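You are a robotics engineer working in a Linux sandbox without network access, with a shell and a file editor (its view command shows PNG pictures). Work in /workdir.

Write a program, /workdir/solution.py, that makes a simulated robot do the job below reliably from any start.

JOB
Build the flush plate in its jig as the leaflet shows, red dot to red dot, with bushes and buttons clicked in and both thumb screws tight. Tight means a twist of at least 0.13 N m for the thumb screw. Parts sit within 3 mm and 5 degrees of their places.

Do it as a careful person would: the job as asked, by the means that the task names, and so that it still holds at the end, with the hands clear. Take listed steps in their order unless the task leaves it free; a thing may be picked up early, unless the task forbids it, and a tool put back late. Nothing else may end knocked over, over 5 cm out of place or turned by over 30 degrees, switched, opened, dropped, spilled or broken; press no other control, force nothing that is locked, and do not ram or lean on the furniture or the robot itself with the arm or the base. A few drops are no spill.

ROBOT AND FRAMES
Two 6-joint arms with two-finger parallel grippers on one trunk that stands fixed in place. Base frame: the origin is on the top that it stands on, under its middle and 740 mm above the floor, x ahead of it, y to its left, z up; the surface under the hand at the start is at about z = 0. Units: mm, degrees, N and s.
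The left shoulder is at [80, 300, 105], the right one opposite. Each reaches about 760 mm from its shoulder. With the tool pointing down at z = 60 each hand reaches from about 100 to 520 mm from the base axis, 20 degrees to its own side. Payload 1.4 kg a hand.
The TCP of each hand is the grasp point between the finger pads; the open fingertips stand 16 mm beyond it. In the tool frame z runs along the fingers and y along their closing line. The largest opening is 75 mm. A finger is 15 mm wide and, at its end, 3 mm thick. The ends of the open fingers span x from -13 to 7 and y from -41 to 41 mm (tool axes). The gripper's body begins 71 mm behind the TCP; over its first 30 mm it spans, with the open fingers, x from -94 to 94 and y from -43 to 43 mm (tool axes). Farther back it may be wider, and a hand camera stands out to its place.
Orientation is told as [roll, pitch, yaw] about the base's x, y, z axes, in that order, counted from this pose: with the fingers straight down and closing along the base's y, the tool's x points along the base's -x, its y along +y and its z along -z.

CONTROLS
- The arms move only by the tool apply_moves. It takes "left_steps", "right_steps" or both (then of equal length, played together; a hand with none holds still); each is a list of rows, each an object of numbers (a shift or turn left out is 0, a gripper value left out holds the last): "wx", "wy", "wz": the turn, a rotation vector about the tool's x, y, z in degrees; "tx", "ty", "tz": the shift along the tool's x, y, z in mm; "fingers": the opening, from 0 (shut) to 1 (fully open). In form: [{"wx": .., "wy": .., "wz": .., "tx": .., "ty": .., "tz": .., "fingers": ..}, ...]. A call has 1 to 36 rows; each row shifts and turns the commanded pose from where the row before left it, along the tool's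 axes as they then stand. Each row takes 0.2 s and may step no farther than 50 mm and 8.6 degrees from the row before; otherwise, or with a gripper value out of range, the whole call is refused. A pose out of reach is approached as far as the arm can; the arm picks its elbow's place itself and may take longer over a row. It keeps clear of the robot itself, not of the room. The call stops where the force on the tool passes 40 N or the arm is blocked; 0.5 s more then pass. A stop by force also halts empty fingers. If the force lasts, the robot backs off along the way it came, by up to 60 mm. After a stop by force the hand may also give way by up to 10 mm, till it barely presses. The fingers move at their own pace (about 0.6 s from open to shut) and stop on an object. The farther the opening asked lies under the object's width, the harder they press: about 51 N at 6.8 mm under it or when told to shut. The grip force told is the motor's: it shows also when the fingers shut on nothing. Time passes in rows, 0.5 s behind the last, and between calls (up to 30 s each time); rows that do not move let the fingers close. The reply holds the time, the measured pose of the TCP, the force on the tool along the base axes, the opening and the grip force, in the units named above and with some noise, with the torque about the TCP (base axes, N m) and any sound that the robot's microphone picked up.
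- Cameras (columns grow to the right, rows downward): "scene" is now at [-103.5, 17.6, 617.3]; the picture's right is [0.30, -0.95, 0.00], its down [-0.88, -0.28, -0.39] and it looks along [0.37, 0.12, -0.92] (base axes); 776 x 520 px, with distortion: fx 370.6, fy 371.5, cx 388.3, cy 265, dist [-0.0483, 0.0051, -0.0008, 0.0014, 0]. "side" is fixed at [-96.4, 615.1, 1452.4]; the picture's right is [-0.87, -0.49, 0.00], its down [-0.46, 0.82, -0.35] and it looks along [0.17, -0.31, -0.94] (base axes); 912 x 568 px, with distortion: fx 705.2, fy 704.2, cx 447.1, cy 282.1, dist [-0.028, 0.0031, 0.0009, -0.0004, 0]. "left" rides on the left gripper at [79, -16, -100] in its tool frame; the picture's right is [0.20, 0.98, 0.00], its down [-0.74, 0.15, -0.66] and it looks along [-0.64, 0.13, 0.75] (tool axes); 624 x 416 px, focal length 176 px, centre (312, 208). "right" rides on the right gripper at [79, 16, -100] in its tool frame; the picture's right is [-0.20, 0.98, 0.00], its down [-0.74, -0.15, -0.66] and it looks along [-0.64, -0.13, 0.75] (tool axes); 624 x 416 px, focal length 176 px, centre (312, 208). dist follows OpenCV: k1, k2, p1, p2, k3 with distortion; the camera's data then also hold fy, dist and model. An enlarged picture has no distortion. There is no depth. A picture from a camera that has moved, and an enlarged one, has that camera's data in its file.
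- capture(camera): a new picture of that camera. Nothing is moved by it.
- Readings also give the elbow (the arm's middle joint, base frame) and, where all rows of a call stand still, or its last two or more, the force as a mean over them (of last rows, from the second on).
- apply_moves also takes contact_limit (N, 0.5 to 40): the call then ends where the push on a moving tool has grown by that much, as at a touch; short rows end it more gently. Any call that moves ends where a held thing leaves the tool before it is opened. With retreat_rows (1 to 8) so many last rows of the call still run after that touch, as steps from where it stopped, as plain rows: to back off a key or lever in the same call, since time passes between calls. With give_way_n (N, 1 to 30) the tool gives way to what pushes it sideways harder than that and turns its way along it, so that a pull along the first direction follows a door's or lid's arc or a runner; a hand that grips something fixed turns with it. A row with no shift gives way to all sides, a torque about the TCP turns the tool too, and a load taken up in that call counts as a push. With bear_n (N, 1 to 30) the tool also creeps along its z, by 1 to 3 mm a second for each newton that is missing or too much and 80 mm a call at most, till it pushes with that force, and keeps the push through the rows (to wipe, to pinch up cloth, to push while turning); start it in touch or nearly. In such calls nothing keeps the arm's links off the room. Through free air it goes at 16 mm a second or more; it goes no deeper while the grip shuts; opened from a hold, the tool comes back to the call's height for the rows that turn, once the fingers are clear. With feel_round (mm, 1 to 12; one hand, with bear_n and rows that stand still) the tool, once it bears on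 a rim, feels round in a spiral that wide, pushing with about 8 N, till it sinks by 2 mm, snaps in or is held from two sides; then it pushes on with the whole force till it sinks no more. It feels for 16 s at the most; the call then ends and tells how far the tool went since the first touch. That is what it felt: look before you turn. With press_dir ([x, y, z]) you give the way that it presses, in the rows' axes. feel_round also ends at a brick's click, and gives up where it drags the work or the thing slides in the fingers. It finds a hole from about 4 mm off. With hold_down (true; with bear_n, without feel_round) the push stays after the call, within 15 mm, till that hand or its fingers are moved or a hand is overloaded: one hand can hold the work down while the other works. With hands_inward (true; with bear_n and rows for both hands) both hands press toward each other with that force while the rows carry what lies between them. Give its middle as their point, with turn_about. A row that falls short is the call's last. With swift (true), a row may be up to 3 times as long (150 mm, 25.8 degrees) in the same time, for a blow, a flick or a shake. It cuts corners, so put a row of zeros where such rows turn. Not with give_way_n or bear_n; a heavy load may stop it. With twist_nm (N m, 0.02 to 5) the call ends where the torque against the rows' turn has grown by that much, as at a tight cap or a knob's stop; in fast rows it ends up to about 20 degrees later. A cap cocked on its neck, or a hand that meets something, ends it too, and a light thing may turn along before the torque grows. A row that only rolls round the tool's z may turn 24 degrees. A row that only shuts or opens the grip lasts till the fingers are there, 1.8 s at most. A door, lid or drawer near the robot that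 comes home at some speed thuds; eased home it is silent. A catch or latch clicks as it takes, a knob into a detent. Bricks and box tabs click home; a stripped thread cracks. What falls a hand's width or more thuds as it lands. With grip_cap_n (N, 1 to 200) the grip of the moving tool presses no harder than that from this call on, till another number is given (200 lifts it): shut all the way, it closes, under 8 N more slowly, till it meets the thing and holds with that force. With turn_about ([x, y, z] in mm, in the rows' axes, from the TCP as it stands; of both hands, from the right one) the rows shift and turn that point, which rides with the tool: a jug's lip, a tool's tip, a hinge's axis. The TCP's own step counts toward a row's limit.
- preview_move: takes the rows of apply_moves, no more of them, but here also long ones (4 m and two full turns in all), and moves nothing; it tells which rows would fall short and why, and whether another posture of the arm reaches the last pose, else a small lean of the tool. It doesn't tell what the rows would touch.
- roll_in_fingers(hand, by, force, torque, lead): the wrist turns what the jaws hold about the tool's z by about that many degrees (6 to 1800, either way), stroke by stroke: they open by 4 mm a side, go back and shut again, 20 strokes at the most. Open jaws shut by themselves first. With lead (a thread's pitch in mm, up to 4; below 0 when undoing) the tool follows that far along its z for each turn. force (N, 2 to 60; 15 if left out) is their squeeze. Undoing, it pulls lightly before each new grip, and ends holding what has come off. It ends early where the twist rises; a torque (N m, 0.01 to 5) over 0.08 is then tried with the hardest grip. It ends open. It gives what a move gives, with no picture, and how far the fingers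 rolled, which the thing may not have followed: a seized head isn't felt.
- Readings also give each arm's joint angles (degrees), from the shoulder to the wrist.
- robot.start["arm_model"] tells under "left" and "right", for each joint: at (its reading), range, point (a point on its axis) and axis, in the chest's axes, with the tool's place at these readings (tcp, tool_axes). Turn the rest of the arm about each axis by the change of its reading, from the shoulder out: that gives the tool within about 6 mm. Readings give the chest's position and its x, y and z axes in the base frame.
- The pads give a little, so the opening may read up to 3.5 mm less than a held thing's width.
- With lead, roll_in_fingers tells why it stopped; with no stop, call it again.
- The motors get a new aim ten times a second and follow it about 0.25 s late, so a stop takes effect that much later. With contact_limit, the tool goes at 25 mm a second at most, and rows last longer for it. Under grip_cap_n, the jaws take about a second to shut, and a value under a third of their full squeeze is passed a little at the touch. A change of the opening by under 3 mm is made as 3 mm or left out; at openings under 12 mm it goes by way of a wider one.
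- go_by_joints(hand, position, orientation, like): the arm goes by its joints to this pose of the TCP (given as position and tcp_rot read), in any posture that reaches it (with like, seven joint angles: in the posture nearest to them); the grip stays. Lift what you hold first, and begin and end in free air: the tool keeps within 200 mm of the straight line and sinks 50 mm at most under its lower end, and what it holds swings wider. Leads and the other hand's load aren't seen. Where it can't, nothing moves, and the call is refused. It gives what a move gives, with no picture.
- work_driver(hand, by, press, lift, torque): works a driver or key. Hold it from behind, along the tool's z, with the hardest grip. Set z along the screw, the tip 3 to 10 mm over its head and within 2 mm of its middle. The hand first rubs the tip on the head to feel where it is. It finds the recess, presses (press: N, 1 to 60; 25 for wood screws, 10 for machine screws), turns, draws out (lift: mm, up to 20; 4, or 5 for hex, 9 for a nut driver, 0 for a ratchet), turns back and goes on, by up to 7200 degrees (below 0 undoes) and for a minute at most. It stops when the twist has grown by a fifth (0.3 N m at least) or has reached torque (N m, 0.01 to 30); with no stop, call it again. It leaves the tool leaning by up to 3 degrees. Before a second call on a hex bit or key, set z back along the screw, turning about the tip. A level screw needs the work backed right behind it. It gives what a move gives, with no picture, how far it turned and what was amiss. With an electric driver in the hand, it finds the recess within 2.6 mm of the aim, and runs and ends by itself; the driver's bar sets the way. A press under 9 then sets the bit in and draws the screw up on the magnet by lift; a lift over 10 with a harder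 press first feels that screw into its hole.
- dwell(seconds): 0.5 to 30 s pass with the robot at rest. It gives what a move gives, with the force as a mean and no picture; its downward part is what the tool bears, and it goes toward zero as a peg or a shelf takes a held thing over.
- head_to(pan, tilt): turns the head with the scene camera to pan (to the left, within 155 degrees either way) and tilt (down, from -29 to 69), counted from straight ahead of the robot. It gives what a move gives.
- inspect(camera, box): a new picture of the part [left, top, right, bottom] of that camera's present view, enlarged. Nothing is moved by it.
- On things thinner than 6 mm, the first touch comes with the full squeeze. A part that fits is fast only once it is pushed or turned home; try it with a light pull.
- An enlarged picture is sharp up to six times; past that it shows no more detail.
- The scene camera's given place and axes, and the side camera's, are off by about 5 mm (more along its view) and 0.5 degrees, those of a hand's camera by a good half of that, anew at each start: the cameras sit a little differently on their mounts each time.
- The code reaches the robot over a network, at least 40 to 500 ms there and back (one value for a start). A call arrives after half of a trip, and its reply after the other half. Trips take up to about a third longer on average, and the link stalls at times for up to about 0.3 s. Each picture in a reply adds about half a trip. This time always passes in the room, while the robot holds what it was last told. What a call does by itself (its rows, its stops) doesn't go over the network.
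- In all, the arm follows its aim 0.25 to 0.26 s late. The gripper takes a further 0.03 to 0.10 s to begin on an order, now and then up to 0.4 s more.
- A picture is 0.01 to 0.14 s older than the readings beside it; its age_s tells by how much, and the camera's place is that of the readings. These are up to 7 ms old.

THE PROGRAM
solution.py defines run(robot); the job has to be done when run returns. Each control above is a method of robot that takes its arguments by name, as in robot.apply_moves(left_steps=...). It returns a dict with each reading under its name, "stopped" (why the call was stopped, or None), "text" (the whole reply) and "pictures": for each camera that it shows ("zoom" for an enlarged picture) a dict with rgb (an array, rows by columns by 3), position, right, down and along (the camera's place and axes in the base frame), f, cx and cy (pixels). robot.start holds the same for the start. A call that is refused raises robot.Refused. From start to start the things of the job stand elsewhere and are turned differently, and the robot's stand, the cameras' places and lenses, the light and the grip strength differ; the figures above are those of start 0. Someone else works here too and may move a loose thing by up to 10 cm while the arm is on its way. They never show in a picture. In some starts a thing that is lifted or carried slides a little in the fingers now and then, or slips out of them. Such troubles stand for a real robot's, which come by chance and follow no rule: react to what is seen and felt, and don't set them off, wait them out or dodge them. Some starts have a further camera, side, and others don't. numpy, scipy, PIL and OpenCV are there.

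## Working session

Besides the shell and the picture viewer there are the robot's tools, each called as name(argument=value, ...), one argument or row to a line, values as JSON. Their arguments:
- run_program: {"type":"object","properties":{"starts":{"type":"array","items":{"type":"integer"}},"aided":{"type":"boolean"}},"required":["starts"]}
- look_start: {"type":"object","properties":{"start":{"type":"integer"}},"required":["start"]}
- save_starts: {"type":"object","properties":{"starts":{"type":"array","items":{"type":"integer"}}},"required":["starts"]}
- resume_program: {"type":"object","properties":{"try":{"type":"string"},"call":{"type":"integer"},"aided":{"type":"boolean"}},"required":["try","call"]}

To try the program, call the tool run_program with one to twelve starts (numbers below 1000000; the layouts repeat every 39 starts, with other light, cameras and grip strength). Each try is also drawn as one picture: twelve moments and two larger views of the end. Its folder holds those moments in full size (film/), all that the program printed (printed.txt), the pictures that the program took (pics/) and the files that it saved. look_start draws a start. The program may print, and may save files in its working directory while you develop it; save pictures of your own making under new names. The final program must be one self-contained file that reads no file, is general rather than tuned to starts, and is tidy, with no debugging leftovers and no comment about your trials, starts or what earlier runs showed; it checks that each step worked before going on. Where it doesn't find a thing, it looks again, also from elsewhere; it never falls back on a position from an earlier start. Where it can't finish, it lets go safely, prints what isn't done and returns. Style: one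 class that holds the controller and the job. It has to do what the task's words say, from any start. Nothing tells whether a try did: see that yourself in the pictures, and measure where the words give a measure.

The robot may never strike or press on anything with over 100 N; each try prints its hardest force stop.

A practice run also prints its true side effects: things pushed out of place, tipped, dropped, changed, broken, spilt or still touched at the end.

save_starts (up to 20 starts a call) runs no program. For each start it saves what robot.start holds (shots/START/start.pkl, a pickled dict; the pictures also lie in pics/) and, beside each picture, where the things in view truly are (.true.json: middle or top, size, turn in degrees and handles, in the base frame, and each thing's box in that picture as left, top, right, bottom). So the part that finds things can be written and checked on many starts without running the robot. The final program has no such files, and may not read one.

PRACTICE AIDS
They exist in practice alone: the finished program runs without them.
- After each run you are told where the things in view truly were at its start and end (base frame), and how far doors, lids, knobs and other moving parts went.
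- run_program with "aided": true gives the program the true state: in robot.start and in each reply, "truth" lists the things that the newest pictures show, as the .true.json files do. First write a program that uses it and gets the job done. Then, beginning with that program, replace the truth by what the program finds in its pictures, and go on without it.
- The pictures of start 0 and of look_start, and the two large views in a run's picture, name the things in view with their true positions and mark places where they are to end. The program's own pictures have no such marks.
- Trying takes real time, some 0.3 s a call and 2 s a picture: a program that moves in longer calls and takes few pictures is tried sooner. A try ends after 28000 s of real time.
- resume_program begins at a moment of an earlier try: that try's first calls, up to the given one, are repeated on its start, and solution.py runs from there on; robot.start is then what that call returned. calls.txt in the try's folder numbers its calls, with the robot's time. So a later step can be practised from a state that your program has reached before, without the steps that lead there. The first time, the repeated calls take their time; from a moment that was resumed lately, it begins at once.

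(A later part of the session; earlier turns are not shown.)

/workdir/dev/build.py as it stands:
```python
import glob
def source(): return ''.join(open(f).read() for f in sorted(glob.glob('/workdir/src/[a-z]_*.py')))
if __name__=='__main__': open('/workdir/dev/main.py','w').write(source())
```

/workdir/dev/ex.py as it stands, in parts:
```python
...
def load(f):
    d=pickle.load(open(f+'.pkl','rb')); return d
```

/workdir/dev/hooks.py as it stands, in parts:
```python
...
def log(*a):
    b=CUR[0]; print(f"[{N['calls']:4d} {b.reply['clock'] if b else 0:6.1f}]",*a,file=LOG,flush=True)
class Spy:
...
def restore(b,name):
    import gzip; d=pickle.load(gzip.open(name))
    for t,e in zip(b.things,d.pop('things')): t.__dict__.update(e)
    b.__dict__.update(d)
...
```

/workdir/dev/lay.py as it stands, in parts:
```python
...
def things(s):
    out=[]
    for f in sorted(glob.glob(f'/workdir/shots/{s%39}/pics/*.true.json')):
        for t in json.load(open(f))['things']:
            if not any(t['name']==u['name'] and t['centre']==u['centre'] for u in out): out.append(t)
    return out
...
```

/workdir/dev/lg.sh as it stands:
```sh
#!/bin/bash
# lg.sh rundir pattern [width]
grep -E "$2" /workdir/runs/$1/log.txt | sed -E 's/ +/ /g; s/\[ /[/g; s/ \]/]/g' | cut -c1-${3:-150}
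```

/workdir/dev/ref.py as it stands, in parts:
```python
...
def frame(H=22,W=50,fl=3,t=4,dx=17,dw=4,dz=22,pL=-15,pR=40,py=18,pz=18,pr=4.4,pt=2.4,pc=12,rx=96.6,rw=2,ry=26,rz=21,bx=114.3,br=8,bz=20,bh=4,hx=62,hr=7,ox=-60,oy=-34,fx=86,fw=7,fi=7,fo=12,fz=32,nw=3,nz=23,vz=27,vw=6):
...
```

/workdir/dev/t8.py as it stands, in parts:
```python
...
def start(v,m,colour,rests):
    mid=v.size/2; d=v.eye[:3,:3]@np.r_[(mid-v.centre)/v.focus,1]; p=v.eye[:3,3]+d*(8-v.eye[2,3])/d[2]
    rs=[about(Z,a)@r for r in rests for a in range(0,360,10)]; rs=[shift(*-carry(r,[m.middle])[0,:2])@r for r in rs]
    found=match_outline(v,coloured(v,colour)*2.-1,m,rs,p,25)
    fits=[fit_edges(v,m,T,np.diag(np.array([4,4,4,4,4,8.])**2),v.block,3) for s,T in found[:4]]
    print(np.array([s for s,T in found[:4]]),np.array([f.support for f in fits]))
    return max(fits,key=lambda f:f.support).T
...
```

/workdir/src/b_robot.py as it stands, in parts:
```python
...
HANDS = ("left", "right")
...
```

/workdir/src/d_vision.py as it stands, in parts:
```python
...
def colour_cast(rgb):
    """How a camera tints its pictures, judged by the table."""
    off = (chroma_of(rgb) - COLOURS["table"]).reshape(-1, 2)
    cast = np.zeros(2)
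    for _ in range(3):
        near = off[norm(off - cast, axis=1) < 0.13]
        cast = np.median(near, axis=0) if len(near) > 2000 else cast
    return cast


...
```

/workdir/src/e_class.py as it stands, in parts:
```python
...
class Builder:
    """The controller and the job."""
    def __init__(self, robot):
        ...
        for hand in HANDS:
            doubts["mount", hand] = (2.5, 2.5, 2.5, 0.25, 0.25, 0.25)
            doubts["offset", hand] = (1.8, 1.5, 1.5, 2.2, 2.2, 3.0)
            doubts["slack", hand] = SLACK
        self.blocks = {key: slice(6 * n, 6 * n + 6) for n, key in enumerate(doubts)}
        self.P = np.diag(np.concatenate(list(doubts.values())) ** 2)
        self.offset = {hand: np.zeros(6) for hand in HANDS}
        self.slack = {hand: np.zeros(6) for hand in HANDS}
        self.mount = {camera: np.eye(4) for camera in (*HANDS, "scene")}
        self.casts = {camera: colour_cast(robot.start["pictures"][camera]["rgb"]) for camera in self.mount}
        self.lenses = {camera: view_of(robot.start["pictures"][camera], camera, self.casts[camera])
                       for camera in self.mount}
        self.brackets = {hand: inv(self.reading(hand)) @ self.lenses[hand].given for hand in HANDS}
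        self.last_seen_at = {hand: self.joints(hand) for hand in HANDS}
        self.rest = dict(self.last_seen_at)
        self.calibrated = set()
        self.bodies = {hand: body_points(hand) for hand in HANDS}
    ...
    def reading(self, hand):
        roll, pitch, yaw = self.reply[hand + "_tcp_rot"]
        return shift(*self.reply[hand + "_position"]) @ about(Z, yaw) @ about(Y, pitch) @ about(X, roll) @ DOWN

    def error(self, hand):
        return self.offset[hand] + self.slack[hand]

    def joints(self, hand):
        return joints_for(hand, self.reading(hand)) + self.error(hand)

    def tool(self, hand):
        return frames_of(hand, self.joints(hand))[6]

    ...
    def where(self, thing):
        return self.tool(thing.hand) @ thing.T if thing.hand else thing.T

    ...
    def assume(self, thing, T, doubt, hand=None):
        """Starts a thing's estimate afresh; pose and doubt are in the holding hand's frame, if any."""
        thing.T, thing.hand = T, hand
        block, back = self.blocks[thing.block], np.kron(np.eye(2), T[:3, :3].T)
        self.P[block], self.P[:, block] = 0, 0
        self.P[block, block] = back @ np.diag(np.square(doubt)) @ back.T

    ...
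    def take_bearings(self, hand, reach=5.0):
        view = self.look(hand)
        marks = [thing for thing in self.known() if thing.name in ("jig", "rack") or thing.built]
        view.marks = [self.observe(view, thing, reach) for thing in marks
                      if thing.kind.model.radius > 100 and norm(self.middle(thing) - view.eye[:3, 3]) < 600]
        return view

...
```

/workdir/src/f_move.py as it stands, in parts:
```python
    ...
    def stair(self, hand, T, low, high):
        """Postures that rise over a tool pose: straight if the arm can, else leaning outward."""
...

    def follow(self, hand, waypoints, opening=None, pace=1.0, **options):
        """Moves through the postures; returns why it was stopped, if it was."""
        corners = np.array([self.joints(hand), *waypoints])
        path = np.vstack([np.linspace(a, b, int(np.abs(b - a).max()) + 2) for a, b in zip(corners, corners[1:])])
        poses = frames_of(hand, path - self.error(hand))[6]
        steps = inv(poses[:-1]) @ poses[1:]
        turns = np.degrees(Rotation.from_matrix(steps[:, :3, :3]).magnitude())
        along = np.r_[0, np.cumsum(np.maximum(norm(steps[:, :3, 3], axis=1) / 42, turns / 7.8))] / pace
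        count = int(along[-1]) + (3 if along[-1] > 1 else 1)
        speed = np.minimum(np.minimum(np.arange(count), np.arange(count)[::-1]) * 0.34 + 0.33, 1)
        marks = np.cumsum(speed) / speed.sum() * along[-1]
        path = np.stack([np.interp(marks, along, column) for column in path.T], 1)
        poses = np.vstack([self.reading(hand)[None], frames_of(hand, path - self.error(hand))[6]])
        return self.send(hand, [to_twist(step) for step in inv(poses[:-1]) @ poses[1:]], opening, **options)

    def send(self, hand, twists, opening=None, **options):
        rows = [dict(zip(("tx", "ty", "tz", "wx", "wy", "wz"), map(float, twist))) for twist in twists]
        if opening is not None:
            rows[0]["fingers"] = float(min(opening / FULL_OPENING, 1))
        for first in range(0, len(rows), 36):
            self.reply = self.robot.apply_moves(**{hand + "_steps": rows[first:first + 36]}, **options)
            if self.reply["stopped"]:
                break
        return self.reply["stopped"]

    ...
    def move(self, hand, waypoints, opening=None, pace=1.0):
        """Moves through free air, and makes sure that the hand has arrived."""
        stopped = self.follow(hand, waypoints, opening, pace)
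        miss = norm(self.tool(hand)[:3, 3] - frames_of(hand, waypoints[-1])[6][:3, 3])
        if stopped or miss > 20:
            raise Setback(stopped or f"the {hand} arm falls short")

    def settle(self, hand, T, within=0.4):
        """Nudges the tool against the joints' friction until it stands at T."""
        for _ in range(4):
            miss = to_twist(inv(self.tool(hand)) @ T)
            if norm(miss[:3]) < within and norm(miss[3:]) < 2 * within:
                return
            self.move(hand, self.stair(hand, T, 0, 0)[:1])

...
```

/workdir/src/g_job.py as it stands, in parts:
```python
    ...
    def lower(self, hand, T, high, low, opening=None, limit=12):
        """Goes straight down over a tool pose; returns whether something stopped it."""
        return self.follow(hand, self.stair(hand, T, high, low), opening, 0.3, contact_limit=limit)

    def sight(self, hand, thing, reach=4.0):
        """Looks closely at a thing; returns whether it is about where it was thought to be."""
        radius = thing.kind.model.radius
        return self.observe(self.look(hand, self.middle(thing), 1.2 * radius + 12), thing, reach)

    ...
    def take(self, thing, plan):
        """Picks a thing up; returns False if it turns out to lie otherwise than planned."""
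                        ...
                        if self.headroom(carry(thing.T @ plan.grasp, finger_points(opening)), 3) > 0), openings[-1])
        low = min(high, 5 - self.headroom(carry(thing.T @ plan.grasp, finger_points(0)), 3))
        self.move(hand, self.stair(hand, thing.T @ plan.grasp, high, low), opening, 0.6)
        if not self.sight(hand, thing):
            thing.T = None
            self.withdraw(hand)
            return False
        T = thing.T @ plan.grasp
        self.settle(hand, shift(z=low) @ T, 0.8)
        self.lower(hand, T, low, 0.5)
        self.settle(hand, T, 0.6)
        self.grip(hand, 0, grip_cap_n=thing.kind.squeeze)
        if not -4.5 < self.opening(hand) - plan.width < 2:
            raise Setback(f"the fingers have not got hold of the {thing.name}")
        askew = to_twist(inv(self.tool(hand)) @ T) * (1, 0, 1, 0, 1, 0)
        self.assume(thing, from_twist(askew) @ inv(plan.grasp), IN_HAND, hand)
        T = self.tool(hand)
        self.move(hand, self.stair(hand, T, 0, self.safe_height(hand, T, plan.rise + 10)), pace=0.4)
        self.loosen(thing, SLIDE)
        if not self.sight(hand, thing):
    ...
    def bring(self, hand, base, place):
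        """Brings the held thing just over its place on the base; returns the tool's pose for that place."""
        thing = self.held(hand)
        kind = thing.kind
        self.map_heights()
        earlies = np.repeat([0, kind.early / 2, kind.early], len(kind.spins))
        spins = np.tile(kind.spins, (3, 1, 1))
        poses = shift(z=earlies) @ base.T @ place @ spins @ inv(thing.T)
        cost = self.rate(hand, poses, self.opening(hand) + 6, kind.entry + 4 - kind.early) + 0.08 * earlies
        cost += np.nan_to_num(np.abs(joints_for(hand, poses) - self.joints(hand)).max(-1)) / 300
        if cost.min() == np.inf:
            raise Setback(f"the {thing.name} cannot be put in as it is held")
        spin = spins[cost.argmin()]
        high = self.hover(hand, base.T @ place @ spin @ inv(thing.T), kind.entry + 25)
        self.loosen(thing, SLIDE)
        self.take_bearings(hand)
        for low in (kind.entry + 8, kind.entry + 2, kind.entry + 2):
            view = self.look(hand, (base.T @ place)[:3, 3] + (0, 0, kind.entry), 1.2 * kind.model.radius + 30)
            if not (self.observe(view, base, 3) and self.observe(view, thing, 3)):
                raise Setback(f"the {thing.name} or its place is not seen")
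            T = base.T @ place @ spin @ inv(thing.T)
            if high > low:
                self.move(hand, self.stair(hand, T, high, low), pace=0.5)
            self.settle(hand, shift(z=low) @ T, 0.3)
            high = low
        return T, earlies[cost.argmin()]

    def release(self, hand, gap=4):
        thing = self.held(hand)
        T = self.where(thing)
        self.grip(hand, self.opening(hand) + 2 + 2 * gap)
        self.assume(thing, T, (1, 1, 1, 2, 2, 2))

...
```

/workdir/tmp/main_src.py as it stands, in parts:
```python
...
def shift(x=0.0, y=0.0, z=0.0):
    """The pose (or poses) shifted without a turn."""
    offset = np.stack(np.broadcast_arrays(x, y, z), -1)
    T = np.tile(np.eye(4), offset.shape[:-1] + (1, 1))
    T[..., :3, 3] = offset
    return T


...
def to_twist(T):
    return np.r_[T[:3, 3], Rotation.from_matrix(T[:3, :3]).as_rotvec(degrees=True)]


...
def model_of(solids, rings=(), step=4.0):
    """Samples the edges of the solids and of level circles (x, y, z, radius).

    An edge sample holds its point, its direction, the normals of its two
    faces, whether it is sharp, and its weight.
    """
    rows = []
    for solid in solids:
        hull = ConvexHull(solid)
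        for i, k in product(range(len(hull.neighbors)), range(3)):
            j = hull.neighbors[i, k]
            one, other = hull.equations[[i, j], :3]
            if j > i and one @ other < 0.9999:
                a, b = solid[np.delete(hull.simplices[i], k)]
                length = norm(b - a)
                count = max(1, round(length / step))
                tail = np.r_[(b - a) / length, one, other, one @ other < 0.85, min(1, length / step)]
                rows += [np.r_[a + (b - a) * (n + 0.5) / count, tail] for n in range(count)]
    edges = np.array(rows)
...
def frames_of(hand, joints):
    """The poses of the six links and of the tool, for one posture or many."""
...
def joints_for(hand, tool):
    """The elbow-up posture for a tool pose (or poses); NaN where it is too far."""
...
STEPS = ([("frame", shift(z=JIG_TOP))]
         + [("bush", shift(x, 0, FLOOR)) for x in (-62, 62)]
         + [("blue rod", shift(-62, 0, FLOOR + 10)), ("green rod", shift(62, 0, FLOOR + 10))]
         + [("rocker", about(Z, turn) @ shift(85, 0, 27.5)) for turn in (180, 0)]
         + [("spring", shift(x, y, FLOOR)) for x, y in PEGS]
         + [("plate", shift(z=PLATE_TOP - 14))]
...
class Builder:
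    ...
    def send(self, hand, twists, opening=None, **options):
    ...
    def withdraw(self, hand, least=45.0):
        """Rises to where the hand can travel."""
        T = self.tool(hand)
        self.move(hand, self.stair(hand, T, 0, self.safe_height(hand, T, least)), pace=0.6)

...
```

```bash
cd /workdir; cat >> dev/hooks.py <<'EOF'
def resumed(robot,pkl):
    """Builder restored from a dump; the resumed robot.start supplies the readings."""
    st=pickle.load(open('/workdir/shots/0/start.pkl','rb'))
    spy=Spy(robot); real=spy.start; spy.start=st; b=Builder(spy); spy.start=real
    restore(b,'/workdir/runs/'+pkl)
    if 'left_position' in real: b.reply=real
    N['calls']=b.__dict__.get('ncalls',0)
    return b
_dump=dump
def dump(b,name): b.ncalls=N['calls']; _dump(b,name); log('DUMP',name)
def rel(b,thing,base,place):
    T=inv(base.T@place)@b.where(thing); return f"{T[:3,3]} tilt {np.degrees(np.arccos(min(1,T[2,2]))):.1f} yaw {np.degrees(np.arctan2(T[1,0],T[0,0])):.1f}"
def guard(f):
    def run(robot):
        try: f(robot)
        except Exception: print(traceback.format_exc()[-700:]); log(traceback.format_exc()[-300:])
        print('cpu',round(time.process_time()),'calls',N['calls'])
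    return run
EOF
cat > dev/head.txt <<'EOF'
import os; os.environ['OPENBLAS_NUM_THREADS']='1'; os.environ['OMP_NUM_THREADS']='1'
import sys; sys.path.insert(0,'/workdir/dev')
from hooks import *
EOF
cat dev/head.txt - > solution.py <<'EOF'
@guard
def run(robot):
    b=resumed(robot,'013_start0/cal.pkl'); N['calls']=48
    name,place=STEPS[0]; thing=b.frame; base=b.jig
    while True:
        plan=b.plan(thing,base.T@place)
        if b.take(thing,plan): break
    h=plan.hand
    T,early=b.bring(h,base,place); log('over',rel(b,thing,base,place))
    r=b.lower(h,T,thing.kind.entry+2,-1); log('down',r,rel(b,thing,base,place))
    b.release(h); b.withdraw(h); b.take_bearings(h); b.sight(h,thing); log('placed',rel(b,thing,base,place)); thing.built=True
    dump(b,'frame.pkl')
EOF
tail -2 runs/013_start0/calls.txt
```

```text
47 88.3 s capture
48 91.1 s apply_moves
```

resume_program(
  try="013_start0",
  call=48,
)

```text
start 0: the program ran to its end; ended at 131 s after 39 calls; force stops 0; side effects: none; picture: runs/014_start0/film.png
truly, at the start (base frame, mm): back frame middle [219.0, 504.0, 16.0], turned 118.0 degrees; face plate middle [494.0, 569.0, 7.0], turned 56.0 degrees; blue push rod middle [393.0, -145.0, 5.0], turned 85.0 degrees; rocker middle [54.0, -149.0, 5.0], turned -70.0 degrees; green push rod middle [213.0, -129.0, 21.0], turned 71.0 degrees; rocker middle [574.0, -177.0, 5.0], turned 170.0 degrees; spring middle [289.0, -40.0, 45.0], turned -90.0 degrees; spring middle [289.0, -80.0, 45.0], turned -90.0 degrees; spring middle [289.0, -120.0, 45.0], turned -90.0 degrees; spring middle [289.0, -160.0, 45.0], turned -90.0 degrees; guide bush middle [422.0, 271.0, 9.0], turned -48.0 degrees; thumb screw middle [169.0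, -257.0, 11.0], turned 120.0 degrees; large button middle [467.0, 41.0, 8.0], turned -93.0 degrees; guide bush middle [356.0, -215.0, 9.0], turned 65.0 degrees; thumb screw middle [211.0, -327.0, 11.0], turned 93.0 degrees; small button middle [450.0, -74.0, 8.0], turned 94.0 degrees
truly, at the end (base frame, mm): back frame middle [295.0, 180.0, 34.0], turned -90.0 degrees; face plate middle [494.0, 569.0, 7.0], turned 56.0 degrees; blue push rod middle [393.0, -145.0, 5.0], turned 85.0 degrees; rocker middle [54.0, -149.0, 5.0], turned -70.0 degrees; green push rod middle [213.0, -129.0, 21.0], turned 71.0 degrees; rocker middle [574.0, -177.0, 5.0], turned 170.0 degrees; spring middle [289.0, -40.0, 45.0], turned -90.0 degrees; spring middle [289.0, -80.0, 45.0], turned -90.0 degrees; spring middle [289.0, -120.0, 45.0], turned -90.0 degrees; spring middle [289.0, -160.0, 45.0], turned -90.0 degrees; guide bush middle [422.0, 271.0, 9.0], turned -48.0 degrees; thumb screw middle [169.0, -257.0, 11.0], turned 120.0 degrees; large button middle [467.0, 41.0, 8.0], turned -93.0 degrees; guide bush middle [356.0, -215.0, 9.0], turned 65.0 degrees; thumb screw middle [211.0, -327.0, 11.0], turned 93.0 degrees; small button middle [450.0, -74.0, 8.0], turned 94.0 degrees
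cpu 2 calls 87
```

```bash
cd /workdir; dev/lg.sh $(ls runs | tail -1) . 190
```

```text
[48 91.1] PLAN frame [218.8 504.3 0.4] tilt 0.3 yaw 117.7 left cost 3.5 rise 6 w 4 q [56. -10.9 136.7 46.9 13.4 60.9] tilt 15 0.0s
[49 91.1] apply l 9 f=75 -> [174.8 475.1 82.6] F [-0.3 0.4 1.1] w 75.0 0.0 
[50 93.8] see l jig NO sup 0.00 seen 0.00 chi 0.0 d [0. 0. 0. 0. 0. 0.] [296.9 177.9 0.4] tilt 0.1 yaw -90.1
[50 93.8] see l rack NO sup 0.00 seen 0.00 chi 0.0 d [0. 0. 0. 0. 0. 0.] [265.8 -142. 0.9] tilt 0.2 yaw -90.2
[51 93.8] see l frame OK sup 0.82 seen 0.82 chi 12.3 d [1.3 2. 1.7 0.2 -0.5 -0.3] [217.1 503.5 0.7] tilt 0.4 yaw 117.7
[52 93.8] apply l 4 f=28 -> [174.5 475.8 48.1] F [-0.5 0.4 0.4] w 28.2 0.0 
[53 95.9] see l frame OK sup 0.81 seen 0.77 chi 5.4 d [0.1 0.7 0.6 0.1 -0.2 -0.1] [217. 503. 0.8] tilt 0.4 yaw 117.7
[54 95.9] apply l 1 -> [173. 472.9 45.6] F [-0.3 1.8 0.5] w 28.2 0.1 
[55 97.2] apply l 1 -> [174.3 474.4 47.6] F [0.4 1.2 0.3] w 28.2 0.0 
[56 98.0] apply l 4 {'contact_limit': 12} -> [174.4 475.3 29.8] F [0.1 0.1 1.1] w 28.2 0.0 
[57 99.7] apply l 1 -> [174.3 473.9 27.1] F [-0.5 0. 1.3] w 28.2 0.0 
[58 100.5] apply l 1 -> [174. 474. 26.9] F [-2.6 -2.7 -0.3] w 28.2 0.1 
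[59 101.4] apply l 1 -> [172.9 474.6 27.1] F [0.5 0.2 -0.2] w 28.2 0.1 
[60 102.3] apply l 1 -> [173.9 474.4 28.2] F [0.6 0.8 -0.5] w 28.2 0.2 
[61 103.2] apply l 1 {'grip_cap_n': 60} f=0 -> [173.5 474.1 28.2] F [-0.3 0.1 0.7] w 3.4 51.1 {'left_mean force': [-0.71, -0.17, -0.69], 'right_mean force': [1.2, -0.43, 1.43]}
[62 104.3] apply l 1 -> [170.7 469.9 40.8] F [0.1 -0.3 -4.5] w 3.4 51.1 
[63 105.2] see l frame held OK sup 0.77 seen 0.81 chi 0.2 d [0.1 -0. 0.3 0.2 -0.2 0.1] [213.4 498.4 12.7] tilt 1.3 yaw 117.8
[64 105.2] apply l 29 -> [349. 184.8 81.5] F [1.2 0. -0.6] w 3.4 51.0 
[65 112.0] see l jig OK sup 0.98 seen 0.12 chi 0.0 d [-0. -0.2 -0. -0. -0. 0.] [296.8 178.1 0.2] tilt 0.1 yaw -90.1
[65 112.0] see l rack OK sup 0.71 seen 0.33 chi 1.9 d [0.9 -0.7 1.6 -0. -0.3 -0.1] [265.8 -141.8 0.9] tilt 0.3 yaw -90.2
[66 112.0] see l jig OK sup 0.98 seen 0.12 chi 0.0 d [-0. -0. -0. -0. 0. -0.] [296.7 178.1 0.2] tilt 0.1 yaw -90.1
[66 112.0] see l frame held OK sup 0.74 seen 0.81 chi 0.1 d [-0. -0. -0.1 0. -0. 0.] [298.6 184.3 54.2] tilt 2.3 yaw -90.0
[67 112.0] apply l 4 -> [349.3 178.3 66.7] F [-0.1 0.3 -0.1] w 3.4 51.0 
[68 114.2] apply l 1 -> [347.1 179.7 62.6] F [1.3 -0.1 -1.3] w 3.4 50.7 
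[69 115.1] apply l 1 -> [346.9 179.6 62.7] F [-1.6 0. -2.2] w 3.4 50.6 
[70 115.9] apply l 1 -> [347.6 179.5 64.2] F [-2.3 0.7 -1.9] w 3.4 51.3 
[71 116.8] apply l 1 -> [347.7 178.8 64.5] F [0.9 -0.6 -0.9] w 3.4 51.2 
[72 117.7] see l jig OK sup 0.98 seen 0.13 chi 0.8 d [0.2 -0. -0. -0. -0.1 0.1] [296.8 178.1 0.2] tilt 0.1 yaw -90.1
[72 117.7] see l frame held OK sup 0.72 seen 0.81 chi 0.1 d [-0. 0. -0. 0. 0. -0.] [296.7 177.5 38.3] tilt 0.1 yaw -90.1
[73 117.7] apply l 1 -> [349.5 178.7 61.7] F [0.4 -0.4 0.3] w 3.4 50.7 
[74 119.0] apply l 1 -> [346.6 179.7 57.8] F [2.7 -0.3 0.8] w 3.4 51.0 
[75 119.9] apply l 1 -> [346.9 179.9 57.7] F [-1.4 0. -0.7] w 3.4 50.5 
[76 120.8] apply l 1 -> [347.4 179.7 58.] F [-1.8 1.1 -2.3] w 3.4 51.2 
[77 121.7] apply l 1 -> [348.9 178.2 58.5] F [0.1 0.8 -0.4] w 3.4 50.8 
[78 122.6] see l jig OK sup 0.97 seen 0.12 chi 4.6 d [0.6 -0.7 -0.2 -0.2 -0.1 0.] [296.7 178.2 0.2] tilt 0.1 yaw -90.1
[78 122.6] see l frame held OK sup 0.74 seen 0.81 chi 0.1 d [-0. 0. -0. 0. -0. -0.] [298.3 177.6 32.6] tilt 0.2 yaw -90.2
[79 122.6] apply l 1 -> [348.9 179.5 58.7] F [-0.6 1.1 -2.1] w 3.4 51.6 
[80 123.8] apply l 1 -> [347.2 178.7 57.5] F [5.8 -1.4 -0.4] w 3.4 50.8 
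[81 124.8] apply l 1 -> [346.5 179.5 57.] F [2.7 -0.3 -1.2] w 3.4 51.3 
[82 125.7] apply l 1 -> [346.4 179.3 57.] F [-0.3 0.4 -2.8] w 3.4 51.0 
[82 126.6] over [-0.3 -0.9 13.] tilt 0.2 yaw 0.1
[83 126.6] apply l 4 {'contact_limit': 12} -> [347.8 178.2 50.2] F [1.6 -1.1 2.2] w 3.4 51.5 
[83 128.1] down None [0.8 0.6 5.9] tilt 0.6 yaw -0.1
[84 128.1] apply l 1 f=13 -> [347.5 177.7 48.8] F [-0.2 0.6 -0.8] w 13.5 0.2 {'left_mean force': [0.18, 0.18, 0.57], 'right_mean force': [0.86, 0.09, 0.71]}
[85 129.2] apply l 4 -> [346.7 178.3 89.2] F [-0.5 0.5 -2.4] w 13.5 0.0 
[86 130.7] see l jig OK sup 0.93 seen 0.45 chi 1.4 d [0.3 1. -0.1 0.1 -0.1 0.1] [296.7 178.1 0.2] tilt 0.1 yaw -90.1
[86 130.7] see l rack OK sup 0.86 seen 0.37 chi 0.9 d [-0.1 0.3 -0.5 -0. 0. 0.] [265.8 -141.8 0.9] tilt 0.2 yaw -90.2
[87 130.7] see l frame OK sup 0.67 seen 0.88 chi 21.4 d [-0.5 -0.3 -4.8 1.9 0.6 0.1] [297.2 177.5 19.9] tilt 2.4 yaw -90.1
[87 130.7] placed [0.3 0.4 1.4] tilt 2.3 yaw 0.0
[87 130.7] DUMP frame.pkl
```

```bash
cd /workdir; cat dev/head.txt - > solution.py <<'EOF'
@guard
def run(robot):
    b=resumed(robot,'014_start0/frame.pkl'); h='left'
    q0=joints_for(h,b.reading(h)); cmd=q0.copy(); rec=[]
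    amp=np.array([1.0,1.0,1.0,2.0,2.0,2.5])
    seq=list(np.arange(0.15,1.3,.15))+list(np.arange(1.05,-1.3,-.15))+list(np.arange(-1.05,0.7,.15))+[-1.2,1.2,0,-1.2,-0.2,0.8,1.4,-2,2,0]
    for a in seq:
        new=q0+a*amp*np.array([1,-1,1,-1,1,1])*np.array([1,1,1,1,1,1])
        b.send(h,[to_twist(inv(frames_of(h,cmd)[6])@frames_of(h,new)[6])]); cmd=new
        rec.append(np.r_[cmd-q0,joints_for(h,b.reading(h))-q0,b.reply['left_force']])
    np.save('rec.npy',rec); print(q0)
EOF
```

```text
(no output)
```

resume_program(
  try="014_start0",
  call=87,
)

```text
start 0: the program ran to its end; ended at 164 s after 38 calls; force stops 0; side effects: none; picture: runs/015_start0/film.png
truly, at the start (base frame, mm): back frame middle [219.0, 504.0, 16.0], turned 118.0 degrees; face plate middle [494.0, 569.0, 7.0], turned 56.0 degrees; blue push rod middle [393.0, -145.0, 5.0], turned 85.0 degrees; rocker middle [54.0, -149.0, 5.0], turned -70.0 degrees; green push rod middle [213.0, -129.0, 21.0], turned 71.0 degrees; rocker middle [574.0, -177.0, 5.0], turned 170.0 degrees; spring middle [289.0, -40.0, 45.0], turned -90.0 degrees; spring middle [289.0, -80.0, 45.0], turned -90.0 degrees; spring middle [289.0, -120.0, 45.0], turned -90.0 degrees; spring middle [289.0, -160.0, 45.0], turned -90.0 degrees; guide bush middle [422.0, 271.0, 9.0], turned -48.0 degrees; thumb screw middle [169.0, -257.0, 11.0], turned 120.0 degrees; large button middle [467.0, 41.0, 8.0], turned -93.0 degrees; guide bush middle [356.0, -215.0, 9.0], turned 65.0 degrees; thumb screw middle [211.0, -327.0, 11.0], turned 93.0 degrees; small button middle [450.0, -74.0, 8.0], turned 94.0 degrees
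truly, at the end (base frame, mm): back frame middle [295.0, 180.0, 34.0], turned -90.0 degrees; face plate middle [494.0, 569.0, 7.0], turned 56.0 degrees; blue push rod middle [393.0, -145.0, 5.0], turned 85.0 degrees; rocker middle [54.0, -149.0, 5.0], turned -70.0 degrees; green push rod middle [213.0, -129.0, 21.0], turned 71.0 degrees; rocker middle [574.0, -177.0, 5.0], turned 170.0 degrees; spring middle [289.0, -40.0, 45.0], turned -90.0 degrees; spring middle [289.0, -80.0, 45.0], turned -90.0 degrees; spring middle [289.0, -120.0, 45.0], turned -90.0 degrees; spring middle [289.0, -160.0, 45.0], turned -90.0 degrees; guide bush middle [422.0, 271.0, 9.0], turned -48.0 degrees; thumb screw middle [169.0, -257.0, 11.0], turned 120.0 degrees; large button middle [467.0, 41.0, 8.0], turned -93.0 degrees; guide bush middle [356.0, -215.0, 9.0], turned 65.0 degrees; thumb screw middle [211.0, -327.0, 11.0], turned 93.0 degrees; small button middle [450.0, -74.0, 8.0], turned 94.0 degrees
6])]); cmd=new
    ~~~~~~^^^^^^^^^^^^^^^^^^^^^^^^^^^^^^^^^^^^^^^^^^^^^^^^^^^^^^^^^^^^
  File "/workdir/runs/015_start0/main_src.py", line 1176, in send
    self.reply = self.robot.apply_moves(**{hand + "_steps": rows[first:first + 36]}, **options)
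                 ~~~~~~~~~~~~~~~~~~~~~~^^^^^^^^^^^^^^^^^^^^^^^^^^^^^^^^^^^^^^^^^^^^^^^^^^^^^^^^
  File "/workdir/dev/hooks.py", line 17, in g
    N['calls']+=1; r=f(**kw)
                     ~^^^^^^
    return self._answer()
           ~~~~~~~~~~~~^^
Refused: row 1 steps farther than a row can; nothing moved

cpu 1 calls 125
```

```bash
cd /workdir; python - <<'EOF'
import numpy as np,glob,cv2
r=np.load(sorted(glob.glob('runs/*/rec.npy'))[-1])
im=np.full((800,1200,3),255,np.uint8)
for j in range(6):
    ox,oy=200+400*(j%3),200+400*(j//3); k=180/np.abs(r[:,j]).max()
    cv2.line(im,(ox-190,oy),(ox+190,oy),(200,200,200));cv2.line(im,(ox,oy-190),(ox,oy+190),(200,200,200));cv2.line(im,(ox-190,oy+190),(ox+190,oy-190),(200,200,200))
    p=np.c_[ox+k*r[:,j],oy-k*r[:,6+j]].astype(int)
    for n in range(len(p)-1):
        c=(0,0,255) if n>=len(p)-11 else (255,0,0); cv2.line(im,tuple(p[n]),tuple(p[n+1]),c); cv2.circle(im,tuple(p[n+1]),2,c,-1)
    cv2.putText(im,f'J{j+1} max {180/k:.1f}',(ox-190,oy-170),0,.6,(0,0,0))
cv2.imwrite('v/a.png',im)
np.set_printoptions(precision=2,suppress=True,linewidth=150)
print((r[:,:6]-r[:,6:12])[[5,6,7,20,21,22,23,34,35,-10,-9,-8,-7,-6,-5,-4,-3,-2,-1]])
EOF
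```

```text
Traceback (most recent call last):
  File "<stdin>", line 2, in <module>
IndexError: list index out of range
```

View /workdir/v/a.png

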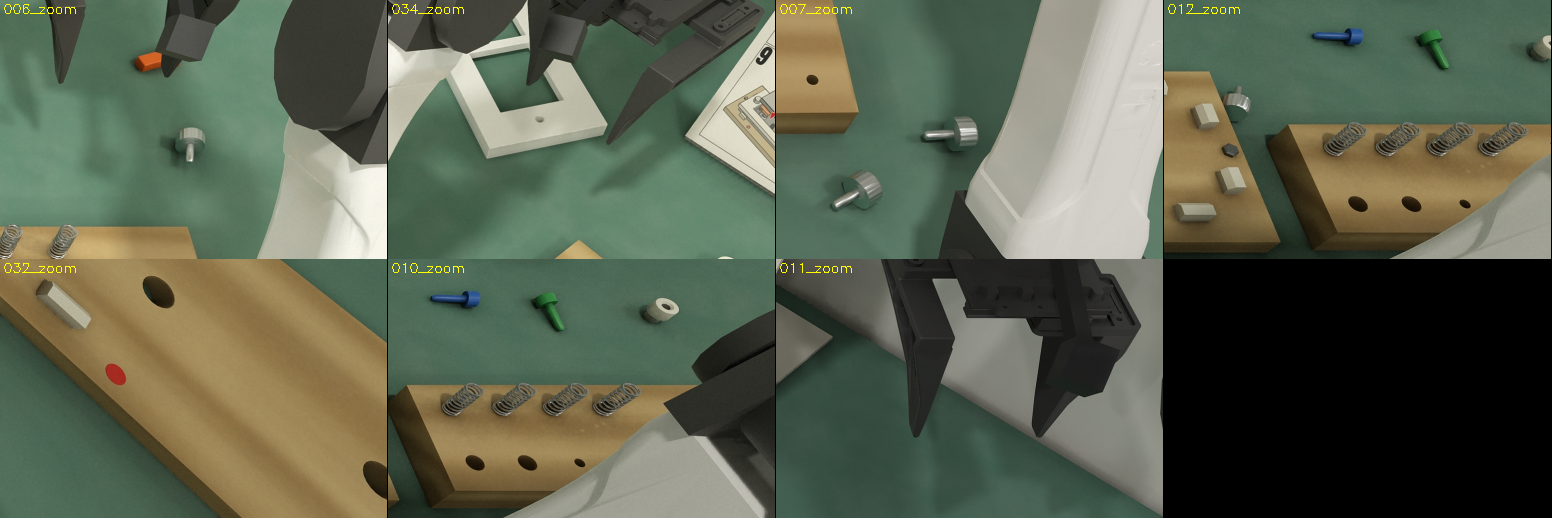

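```bash
cd /workdir; sed -i 's|b.send(h,\[to_twist(inv(frames_of(h,cmd)\[6\])@frames_of(h,new)\[6\])\]); cmd=new|P=frames_of(h,np.linspace(cmd,new,2+int(np.abs(new-cmd).max()/3)))[6]; b.send(h,[to_twist(x) for x in inv(P[:-1])@P[1:]]); cmd=new|' solution.py
cat > dev/p1.py <<'EOF'
import numpy as np,glob,cv2
r=np.load(sorted(glob.glob('runs/*/rec.npy'))[-1])
im=np.full((700,1050,3),255,np.uint8)
for j in range(6):
    ox,oy=175+350*(j%3),175+350*(j//3); k=160/np.abs(r[:,j]).max()
    cv2.line(im,(ox-170,oy),(ox+170,oy),(200,200,200));cv2.line(im,(ox,oy-170),(ox,oy+170),(200,200,200));cv2.line(im,(ox-170,oy+170),(ox+170,oy-170),(200,200,200))
    p=np.c_[ox+k*r[:,j],oy-k*r[:,6+j]].astype(int)
    for n in range(len(p)-1):
        c=(0,0,255) if n>=len(p)-11 else (255,0,0); cv2.line(im,tuple(p[n]),tuple(p[n+1]),c); cv2.circle(im,tuple(p[n+1]),2,c,-1)
    cv2.putText(im,f'J{j+1} max {160/k:.1f}',(ox-170,oy-150),0,.6,(0,0,0))
cv2.imwrite('v/a.png',im)
np.set_printoptions(precision=2,suppress=True,linewidth=150)
print((r[:,:6]-r[:,6:12])[[5,6,7,20,21,22,23,34,35,-10,-9,-8,-7,-6,-5,-4,-3,-2,-1]])
EOF
```

```text
(no output)
```

resume_program(
  try="014_start0",
  call=87,
)

```text
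start 0: the program ran to its end; ended at 174 s after 46 calls; force stops 0; side effects: none; picture: runs/016_start0/film.png
truly, at the start (base frame, mm): back frame middle [219.0, 504.0, 16.0], turned 118.0 degrees; face plate middle [494.0, 569.0, 7.0], turned 56.0 degrees; blue push rod middle [393.0, -145.0, 5.0], turned 85.0 degrees; rocker middle [54.0, -149.0, 5.0], turned -70.0 degrees; green push rod middle [213.0, -129.0, 21.0], turned 71.0 degrees; rocker middle [574.0, -177.0, 5.0], turned 170.0 degrees; spring middle [289.0, -40.0, 45.0], turned -90.0 degrees; spring middle [289.0, -80.0, 45.0], turned -90.0 degrees; spring middle [289.0, -120.0, 45.0], turned -90.0 degrees; spring middle [289.0, -160.0, 45.0], turned -90.0 degrees; guide bush middle [422.0, 271.0, 9.0], turned -48.0 degrees; thumb screw middle [169.0, -257.0, 11.0], turned 120.0 degrees; large button middle [467.0, 41.0, 8.0], turned -93.0 degrees; guide bush middle [356.0, -215.0, 9.0], turned 65.0 degrees; thumb screw middle [211.0, -327.0, 11.0], turned 93.0 degrees; small button middle [450.0, -74.0, 8.0], turned 94.0 degrees
truly, at the end (base frame, mm): back frame middle [295.0, 180.0, 34.0], turned -90.0 degrees; face plate middle [494.0, 569.0, 7.0], turned 56.0 degrees; blue push rod middle [393.0, -145.0, 5.0], turned 85.0 degrees; rocker middle [54.0, -149.0, 5.0], turned -70.0 degrees; green push rod middle [213.0, -129.0, 21.0], turned 71.0 degrees; rocker middle [574.0, -177.0, 5.0], turned 170.0 degrees; spring middle [289.0, -40.0, 45.0], turned -90.0 degrees; spring middle [289.0, -80.0, 45.0], turned -90.0 degrees; spring middle [289.0, -120.0, 45.0], turned -90.0 degrees; spring middle [289.0, -160.0, 45.0], turned -90.0 degrees; guide bush middle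 [422.0, 271.0, 9.0], turned -48.0 degrees; thumb screw middle [169.0, -257.0, 11.0], turned 120.0 degrees; large button middle [467.0, 41.0, 8.0], turned -93.0 degrees; guide bush middle [356.0, -215.0, 9.0], turned 65.0 degrees; thumb screw middle [211.0, -327.0, 11.0], turned 93.0 degrees; small button middle [450.0, -74.0, 8.0], turned 94.0 degrees
[-22.6   7.  104.   63.7 -14.5 -72.5]
cpu 1 calls 133
```

```bash
cd /workdir; python dev/p1.py
```

```text
[[ 0.04  0.18  0.22 -0.28  0.81  0.02]
 [ 0.14  0.38  0.07  0.06  0.65  0.29]
 [ 0.21  0.18  0.32 -0.24  0.69  0.17]
 [-0.09  0.69 -0.11  0.22  0.07 -0.31]
 [ 0.01  0.82 -0.23  0.36  0.02 -0.59]
 [-0.09  0.81 -0.21  0.36  0.   -0.46]
 [-0.04  0.89 -0.33  0.32  0.21 -0.44]
 [ 0.13  0.21  0.22  0.06  0.65 -0.17]
 [ 0.19  0.23  0.06  0.02  0.58  0.08]
 [-0.05  0.73 -0.3   0.32  0.04 -0.49]
 [ 0.15  0.07  0.39 -0.43  0.78  0.36]
 [-0.15  1.26 -0.79  0.56  0.1  -0.32]
 [-0.06  0.79 -0.22  0.2   0.14 -0.49]
 [ 0.24  0.28  0.06  0.12  0.64  0.02]
 [ 0.2   0.23  0.22 -0.1   0.72  0.18]
 [ 0.04  0.32  0.11 -0.15  0.81  0.26]
 [-0.25  0.93 -0.31  0.31  0.17 -0.4 ]
 [ 0.32  0.56 -0.12  0.13  0.56 -0.02]
 [-0.27  0.78 -0.31  0.18  0.22 -0.29]]
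```

View /workdir/v/a.png

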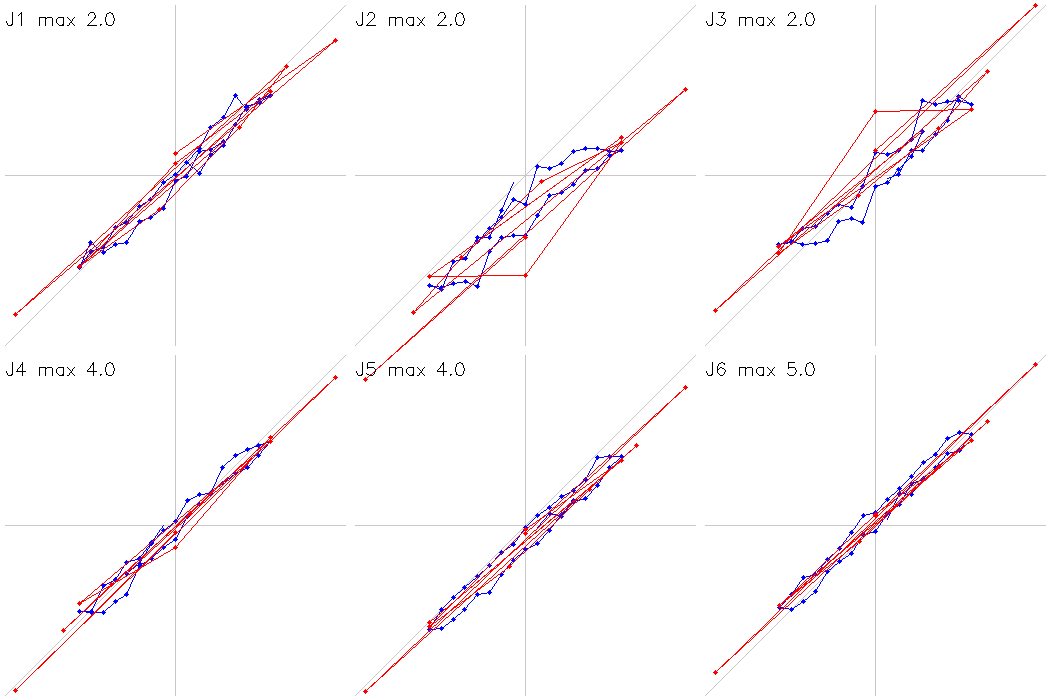

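```bash
cd /workdir; cat dev/head.txt - > solution.py <<'EOF'
DRAG=np.array([.13,.3,.25,.27,.32,.3])
@guard
def run(robot):
    b=resumed(robot,'014_start0/frame.pkl'); h='left'
    T0=shift(z=10)@b.reading(h); rnd=np.random.default_rng(0); S=dict(lead=np.zeros(6))
    def go(T,mode):
        q0=joints_for(h,b.reading(h)); q1=joints_for(h,T); d=q1-q0
        n=3 if norm(T[:3,3]-b.reading(h)[:3,3])>6 else 1
        path=np.linspace(q0,q1,n+1)[1:]; l0=S['lead']
        l1=np.clip(l0+8*d,-DRAG,DRAG)
        if mode=='base': cmd=path
        if mode=='model': cmd=path+l1-l0
        if mode=='kick':
            cmd=np.vstack([path,path[-1:]])+l1-l0; cmd[-2]+=np.clip(8*d,-DRAG,DRAG)
        if mode=='dither':
            cmd=np.vstack([path]+[path[-1:]]*5); cmd[n:]+=np.outer([3,-2.6,2,-1.3,0],DRAG*[1,1,-1,1,1,1])
        if mode=='slowdither':
            cmd=np.vstack([path]+[path[-1:]]*9); cmd[n:]+=np.outer([2,2,-1.7,-1.7,1.3,1.3,-.9,-.9,0],DRAG*[1,1,-1,1,1,1])
        if mode=='oneside':
            cmd=np.vstack([path]+[path[-1:]]*3); cmd[n-1:]+=np.outer([-4,-4,-2,0],DRAG*[1,1,1,-1,1,1])
        P=frames_of(h,np.vstack([q0,cmd]))[6]; b.send(h,[to_twist(x) for x in inv(P[:-1])@P[1:]])
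        q=joints_for(h,b.reading(h)); S['lead']=np.clip(l0+cmd[-1]-q,-DRAG,DRAG)
        return b.reading(h)[:3,3]-T[:3,3]
    for mode in ('base','model','kick','dither','slowdither','oneside'):
        E=[]
        for k in range(7):
            T=shift(*rnd.normal(size=2)*2,10)@T0; e0=go(T,mode)
            T=shift(*rnd.normal(size=2)*1,-10)@T; E.append([e0,go(T,mode),go(T,mode),go(T,mode)])
        print(mode,np.sqrt((np.array(E)**2).mean(0)).round(2).tolist())
EOF
```

```text
(no output)
```

resume_program(
  try="014_start0",
  call=87,
)

```text
start 0: the program ran to its end; ended at 415 s after 168 calls; force stops 0; side effects: none; picture: runs/017_start0/film.png
truly, at the start (base frame, mm): back frame middle [219.0, 504.0, 16.0], turned 118.0 degrees; face plate middle [494.0, 569.0, 7.0], turned 56.0 degrees; blue push rod middle [393.0, -145.0, 5.0], turned 85.0 degrees; rocker middle [54.0, -149.0, 5.0], turned -70.0 degrees; green push rod middle [213.0, -129.0, 21.0], turned 71.0 degrees; rocker middle [574.0, -177.0, 5.0], turned 170.0 degrees; spring middle [289.0, -40.0, 45.0], turned -90.0 degrees; spring middle [289.0, -80.0, 45.0], turned -90.0 degrees; spring middle [289.0, -120.0, 45.0], turned -90.0 degrees; spring middle [289.0, -160.0, 45.0], turned -90.0 degrees; guide bush middle [422.0, 271.0, 9.0], turned -48.0 degrees; thumb screw middle [169.0, -257.0, 11.0], turned 120.0 degrees; large button middle [467.0, 41.0, 8.0], turned -93.0 degrees; guide bush middle [356.0, -215.0, 9.0], turned 65.0 degrees; thumb screw middle [211.0, -327.0, 11.0], turned 93.0 degrees; small button middle [450.0, -74.0, 8.0], turned 94.0 degrees
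truly, at the end (base frame, mm): back frame middle [295.0, 180.0, 34.0], turned -90.0 degrees; face plate middle [494.0, 569.0, 7.0], turned 56.0 degrees; blue push rod middle [393.0, -145.0, 5.0], turned 85.0 degrees; rocker middle [54.0, -149.0, 5.0], turned -70.0 degrees; green push rod middle [213.0, -129.0, 21.0], turned 71.0 degrees; rocker middle [574.0, -177.0, 5.0], turned 170.0 degrees; spring middle [289.0, -40.0, 45.0], turned -90.0 degrees; spring middle [289.0, -80.0, 45.0], turned -90.0 degrees; spring middle [289.0, -120.0, 45.0], turned -90.0 degrees; spring middle [289.0, -160.0, 45.0], turned -90.0 degrees; guide bush middle [422.0, 271.0, 9.0], turned -48.0 degrees; thumb screw middle [169.0, -257.0, 11.0], turned 120.0 degrees; large button middle [467.0, 41.0, 8.0], turned -93.0 degrees; guide bush middle [356.0, -215.0, 9.0], turned 65.0 degrees; thumb screw middle [211.0, -327.0, 11.0], turned 93.0 degrees; small button middle [450.0, -74.0, 8.0], turned 94.0 degrees
base [[0.65, 0.76, 2.36], [0.88, 0.68, 3.07], [0.32, 0.41, 0.72], [0.57, 0.43, 1.09]]
model [[0.39, 0.55, 0.5], [0.71, 0.62, 0.85], [0.54, 0.79, 0.86], [0.63, 0.48, 0.75]]
kick [[0.82, 1.14, 1.65], [0.45, 0.63, 0.99], [1.01, 1.23, 0.92], [0.94, 0.7, 0.44]]
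dither [[0.75, 0.46, 0.38], [0.8, 0.64, 0.35], [0.76, 0.67, 0.38], [0.67, 0.6, 0.66]]
slowdither [[0.49, 0.69, 0.52], [0.57, 0.38, 0.42], [0.83, 0.41, 0.59], [0.79, 0.45, 0.37]]
oneside [[0.38, 0.73, 1.03], [0.57, 0.42, 0.66], [0.37, 0.48, 1.13], [0.53, 0.62, 0.68]]
cpu 1 calls 255
```

```bash
cd /workdir; python - <<'EOF'
def sub(f,a,b,n=1):
    s=open(f).read(); assert s.count(a)>=1,(f,a); open(f,'w').write(s.replace(a,b) if n==0 else s.replace(a,b,n))
f='src/f_move.py'
s=open(f).read()
a=s.index('    def follow('); b=s.index('    def send(')
s=s[:a]+'''    def follow(self, hand, waypoints, opening=None, pace=1.0, **options):
        """Moves through the postures; returns why it was stopped, if it was.

        The command leads each joint by its friction, in the way that it moves.
        """
        corners = np.array([self.joints(hand), *waypoints]) - self.error(hand)
        path = np.vstack([np.linspace(a, b, int(np.abs(b - a).max()) + 2) for a, b in zip(corners, corners[1:])])
        poses = frames_of(hand, path)[6]
        steps = inv(poses[:-1]) @ poses[1:]
        turns = np.degrees(Rotation.from_matrix(steps[:, :3, :3]).magnitude())
        along = np.r_[0, np.cumsum(np.maximum(norm(steps[:, :3, 3], axis=1) / 42, turns / 7.8))] / pace
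        count = int(along[-1]) + (3 if along[-1] > 1 else 1)
        speed = np.minimum(np.minimum(np.arange(count), np.arange(count)[::-1]) * 0.34 + 0.33, 1)
        marks = np.r_[0, np.cumsum(speed)] / speed.sum() * along[-1]
        path = np.stack([np.interp(marks, along, column) for column in path.T], 1)
        leads = [self.lead[hand]]
        for step in np.diff(path, axis=0):
            leads.append(np.clip(leads[-1] + 8 * step, -DRAG, DRAG))
        poses = frames_of(hand, path + leads - leads[0])[6]
        stopped = self.send(hand, [to_twist(step) for step in inv(poses[:-1]) @ poses[1:]], opening, **options)
        self.lead[hand] = 0 * DRAG if stopped else path[-1] + leads[-1] - joints_for(hand, self.reading(hand))
        return stopped

'''+s[b:]
s=s.replace('''        stopped = self.follow(hand, waypoints, opening, pace)
''','''        stopped = self.follow(hand, waypoints, opening, pace)
        self.lead[hand] = np.clip(self.lead[hand], -DRAG, DRAG)
''')
s=s.replace('''    def settle(self, hand, T, within=0.4):''','''    def settle(self, hand, T, within=1.0):''').replace('for _ in range(4):\n            miss = to_twist','for _ in range(3):\n            miss = to_twist').replace('norm(miss[3:]) < 2 * within','norm(miss[3:]) < within')
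s=s.replace('''        rows = [dict(zip(("tx", "ty", "tz", "wx", "wy", "wz"), map(float, twist))) for twist in twists]
''','''        rows = []
        for twist in twists:
            parts = int(max(norm(twist[:3]) / 49.5, norm(twist[3:]) / 8.55)) + 1
            rows += [dict(zip(("tx", "ty", "tz", "wx", "wy", "wz"), (twist / parts).tolist())) for _ in range(parts)]
''')
open(f,'w').write(s)
sub('src/b_robot.py','MAST = ','DRAG = np.array([0.13, 0.3, 0.25, 0.27, 0.32, 0.3])\nMAST = ')
sub('src/e_class.py','''        self.mount = {camera''','''        self.lead = {hand: np.zeros(6) for hand in HANDS}
        self.mount = {camera''')
g='src/g_job.py'
sub(g,'''        self.settle(hand, shift(z=low) @ T, 0.8)
        self.lower(hand, T, low, 0.5)
        self.settle(hand, T, 0.6)
''','''        self.settle(hand, shift(z=low) @ T, 2.5)
        self.lower(hand, T, low, 0)
        self.settle(hand, T, 1.5)
''')
sub(g,'for low in (kind.entry + 8, kind.entry + 2, kind.entry + 2):','for low in (kind.entry + 8, kind.entry + 2):')
sub(g,'''            if high > low:
                self.move(hand, self.stair(hand, T, high, low), pace=0.5)
            self.settle(hand, shift(z=low) @ T, 0.3)
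            high = low
''','''            self.move(hand, self.stair(hand, T, high, low), pace=0.5)
            high = low
        self.settle(hand, shift(z=low) @ T)
''')
EOF
cat dev/head.txt - > solution.py <<'EOF'
@guard
def run(robot):
    b=resumed(robot,'014_start0/frame.pkl')
    b.assume(b.frame,b.jig.T@STEPS[0][1],(1,1,.3,.1,.1,.5))
    name,place=STEPS[1]; thing=b.things[3]; base=b.frame
    for k in range(3):
        plan=b.plan(thing,base.T@place)
        if b.take(thing,plan): break
    h=plan.hand
    log('inhand',to_twist(thing.T@plan.grasp))
    T,early=b.bring(h,base,place); log('over',rel(b,thing,base,place))
    dump(b,'bush_over.pkl')
    r=b.lower(h,T,thing.kind.entry+2,-1); log('down',r,rel(b,thing,base,place))
    b.sight(h,thing)
    for n in (8,15,25):
        b.send(h,np.zeros((8,6)),bear_n=n,press_dir=(-b.tool(h)[2,:3]).tolist()); log('bear',rel(b,thing,base,place),b.reply['text'][-300:])
    b.sight(h,thing)
    b.release(h); b.withdraw(h); b.take_bearings(h); b.sight(h,thing); log('placed',rel(b,thing,base,place)); thing.built=True
    dump(b,'bush.pkl')
EOF
```

```text
(no output)
```

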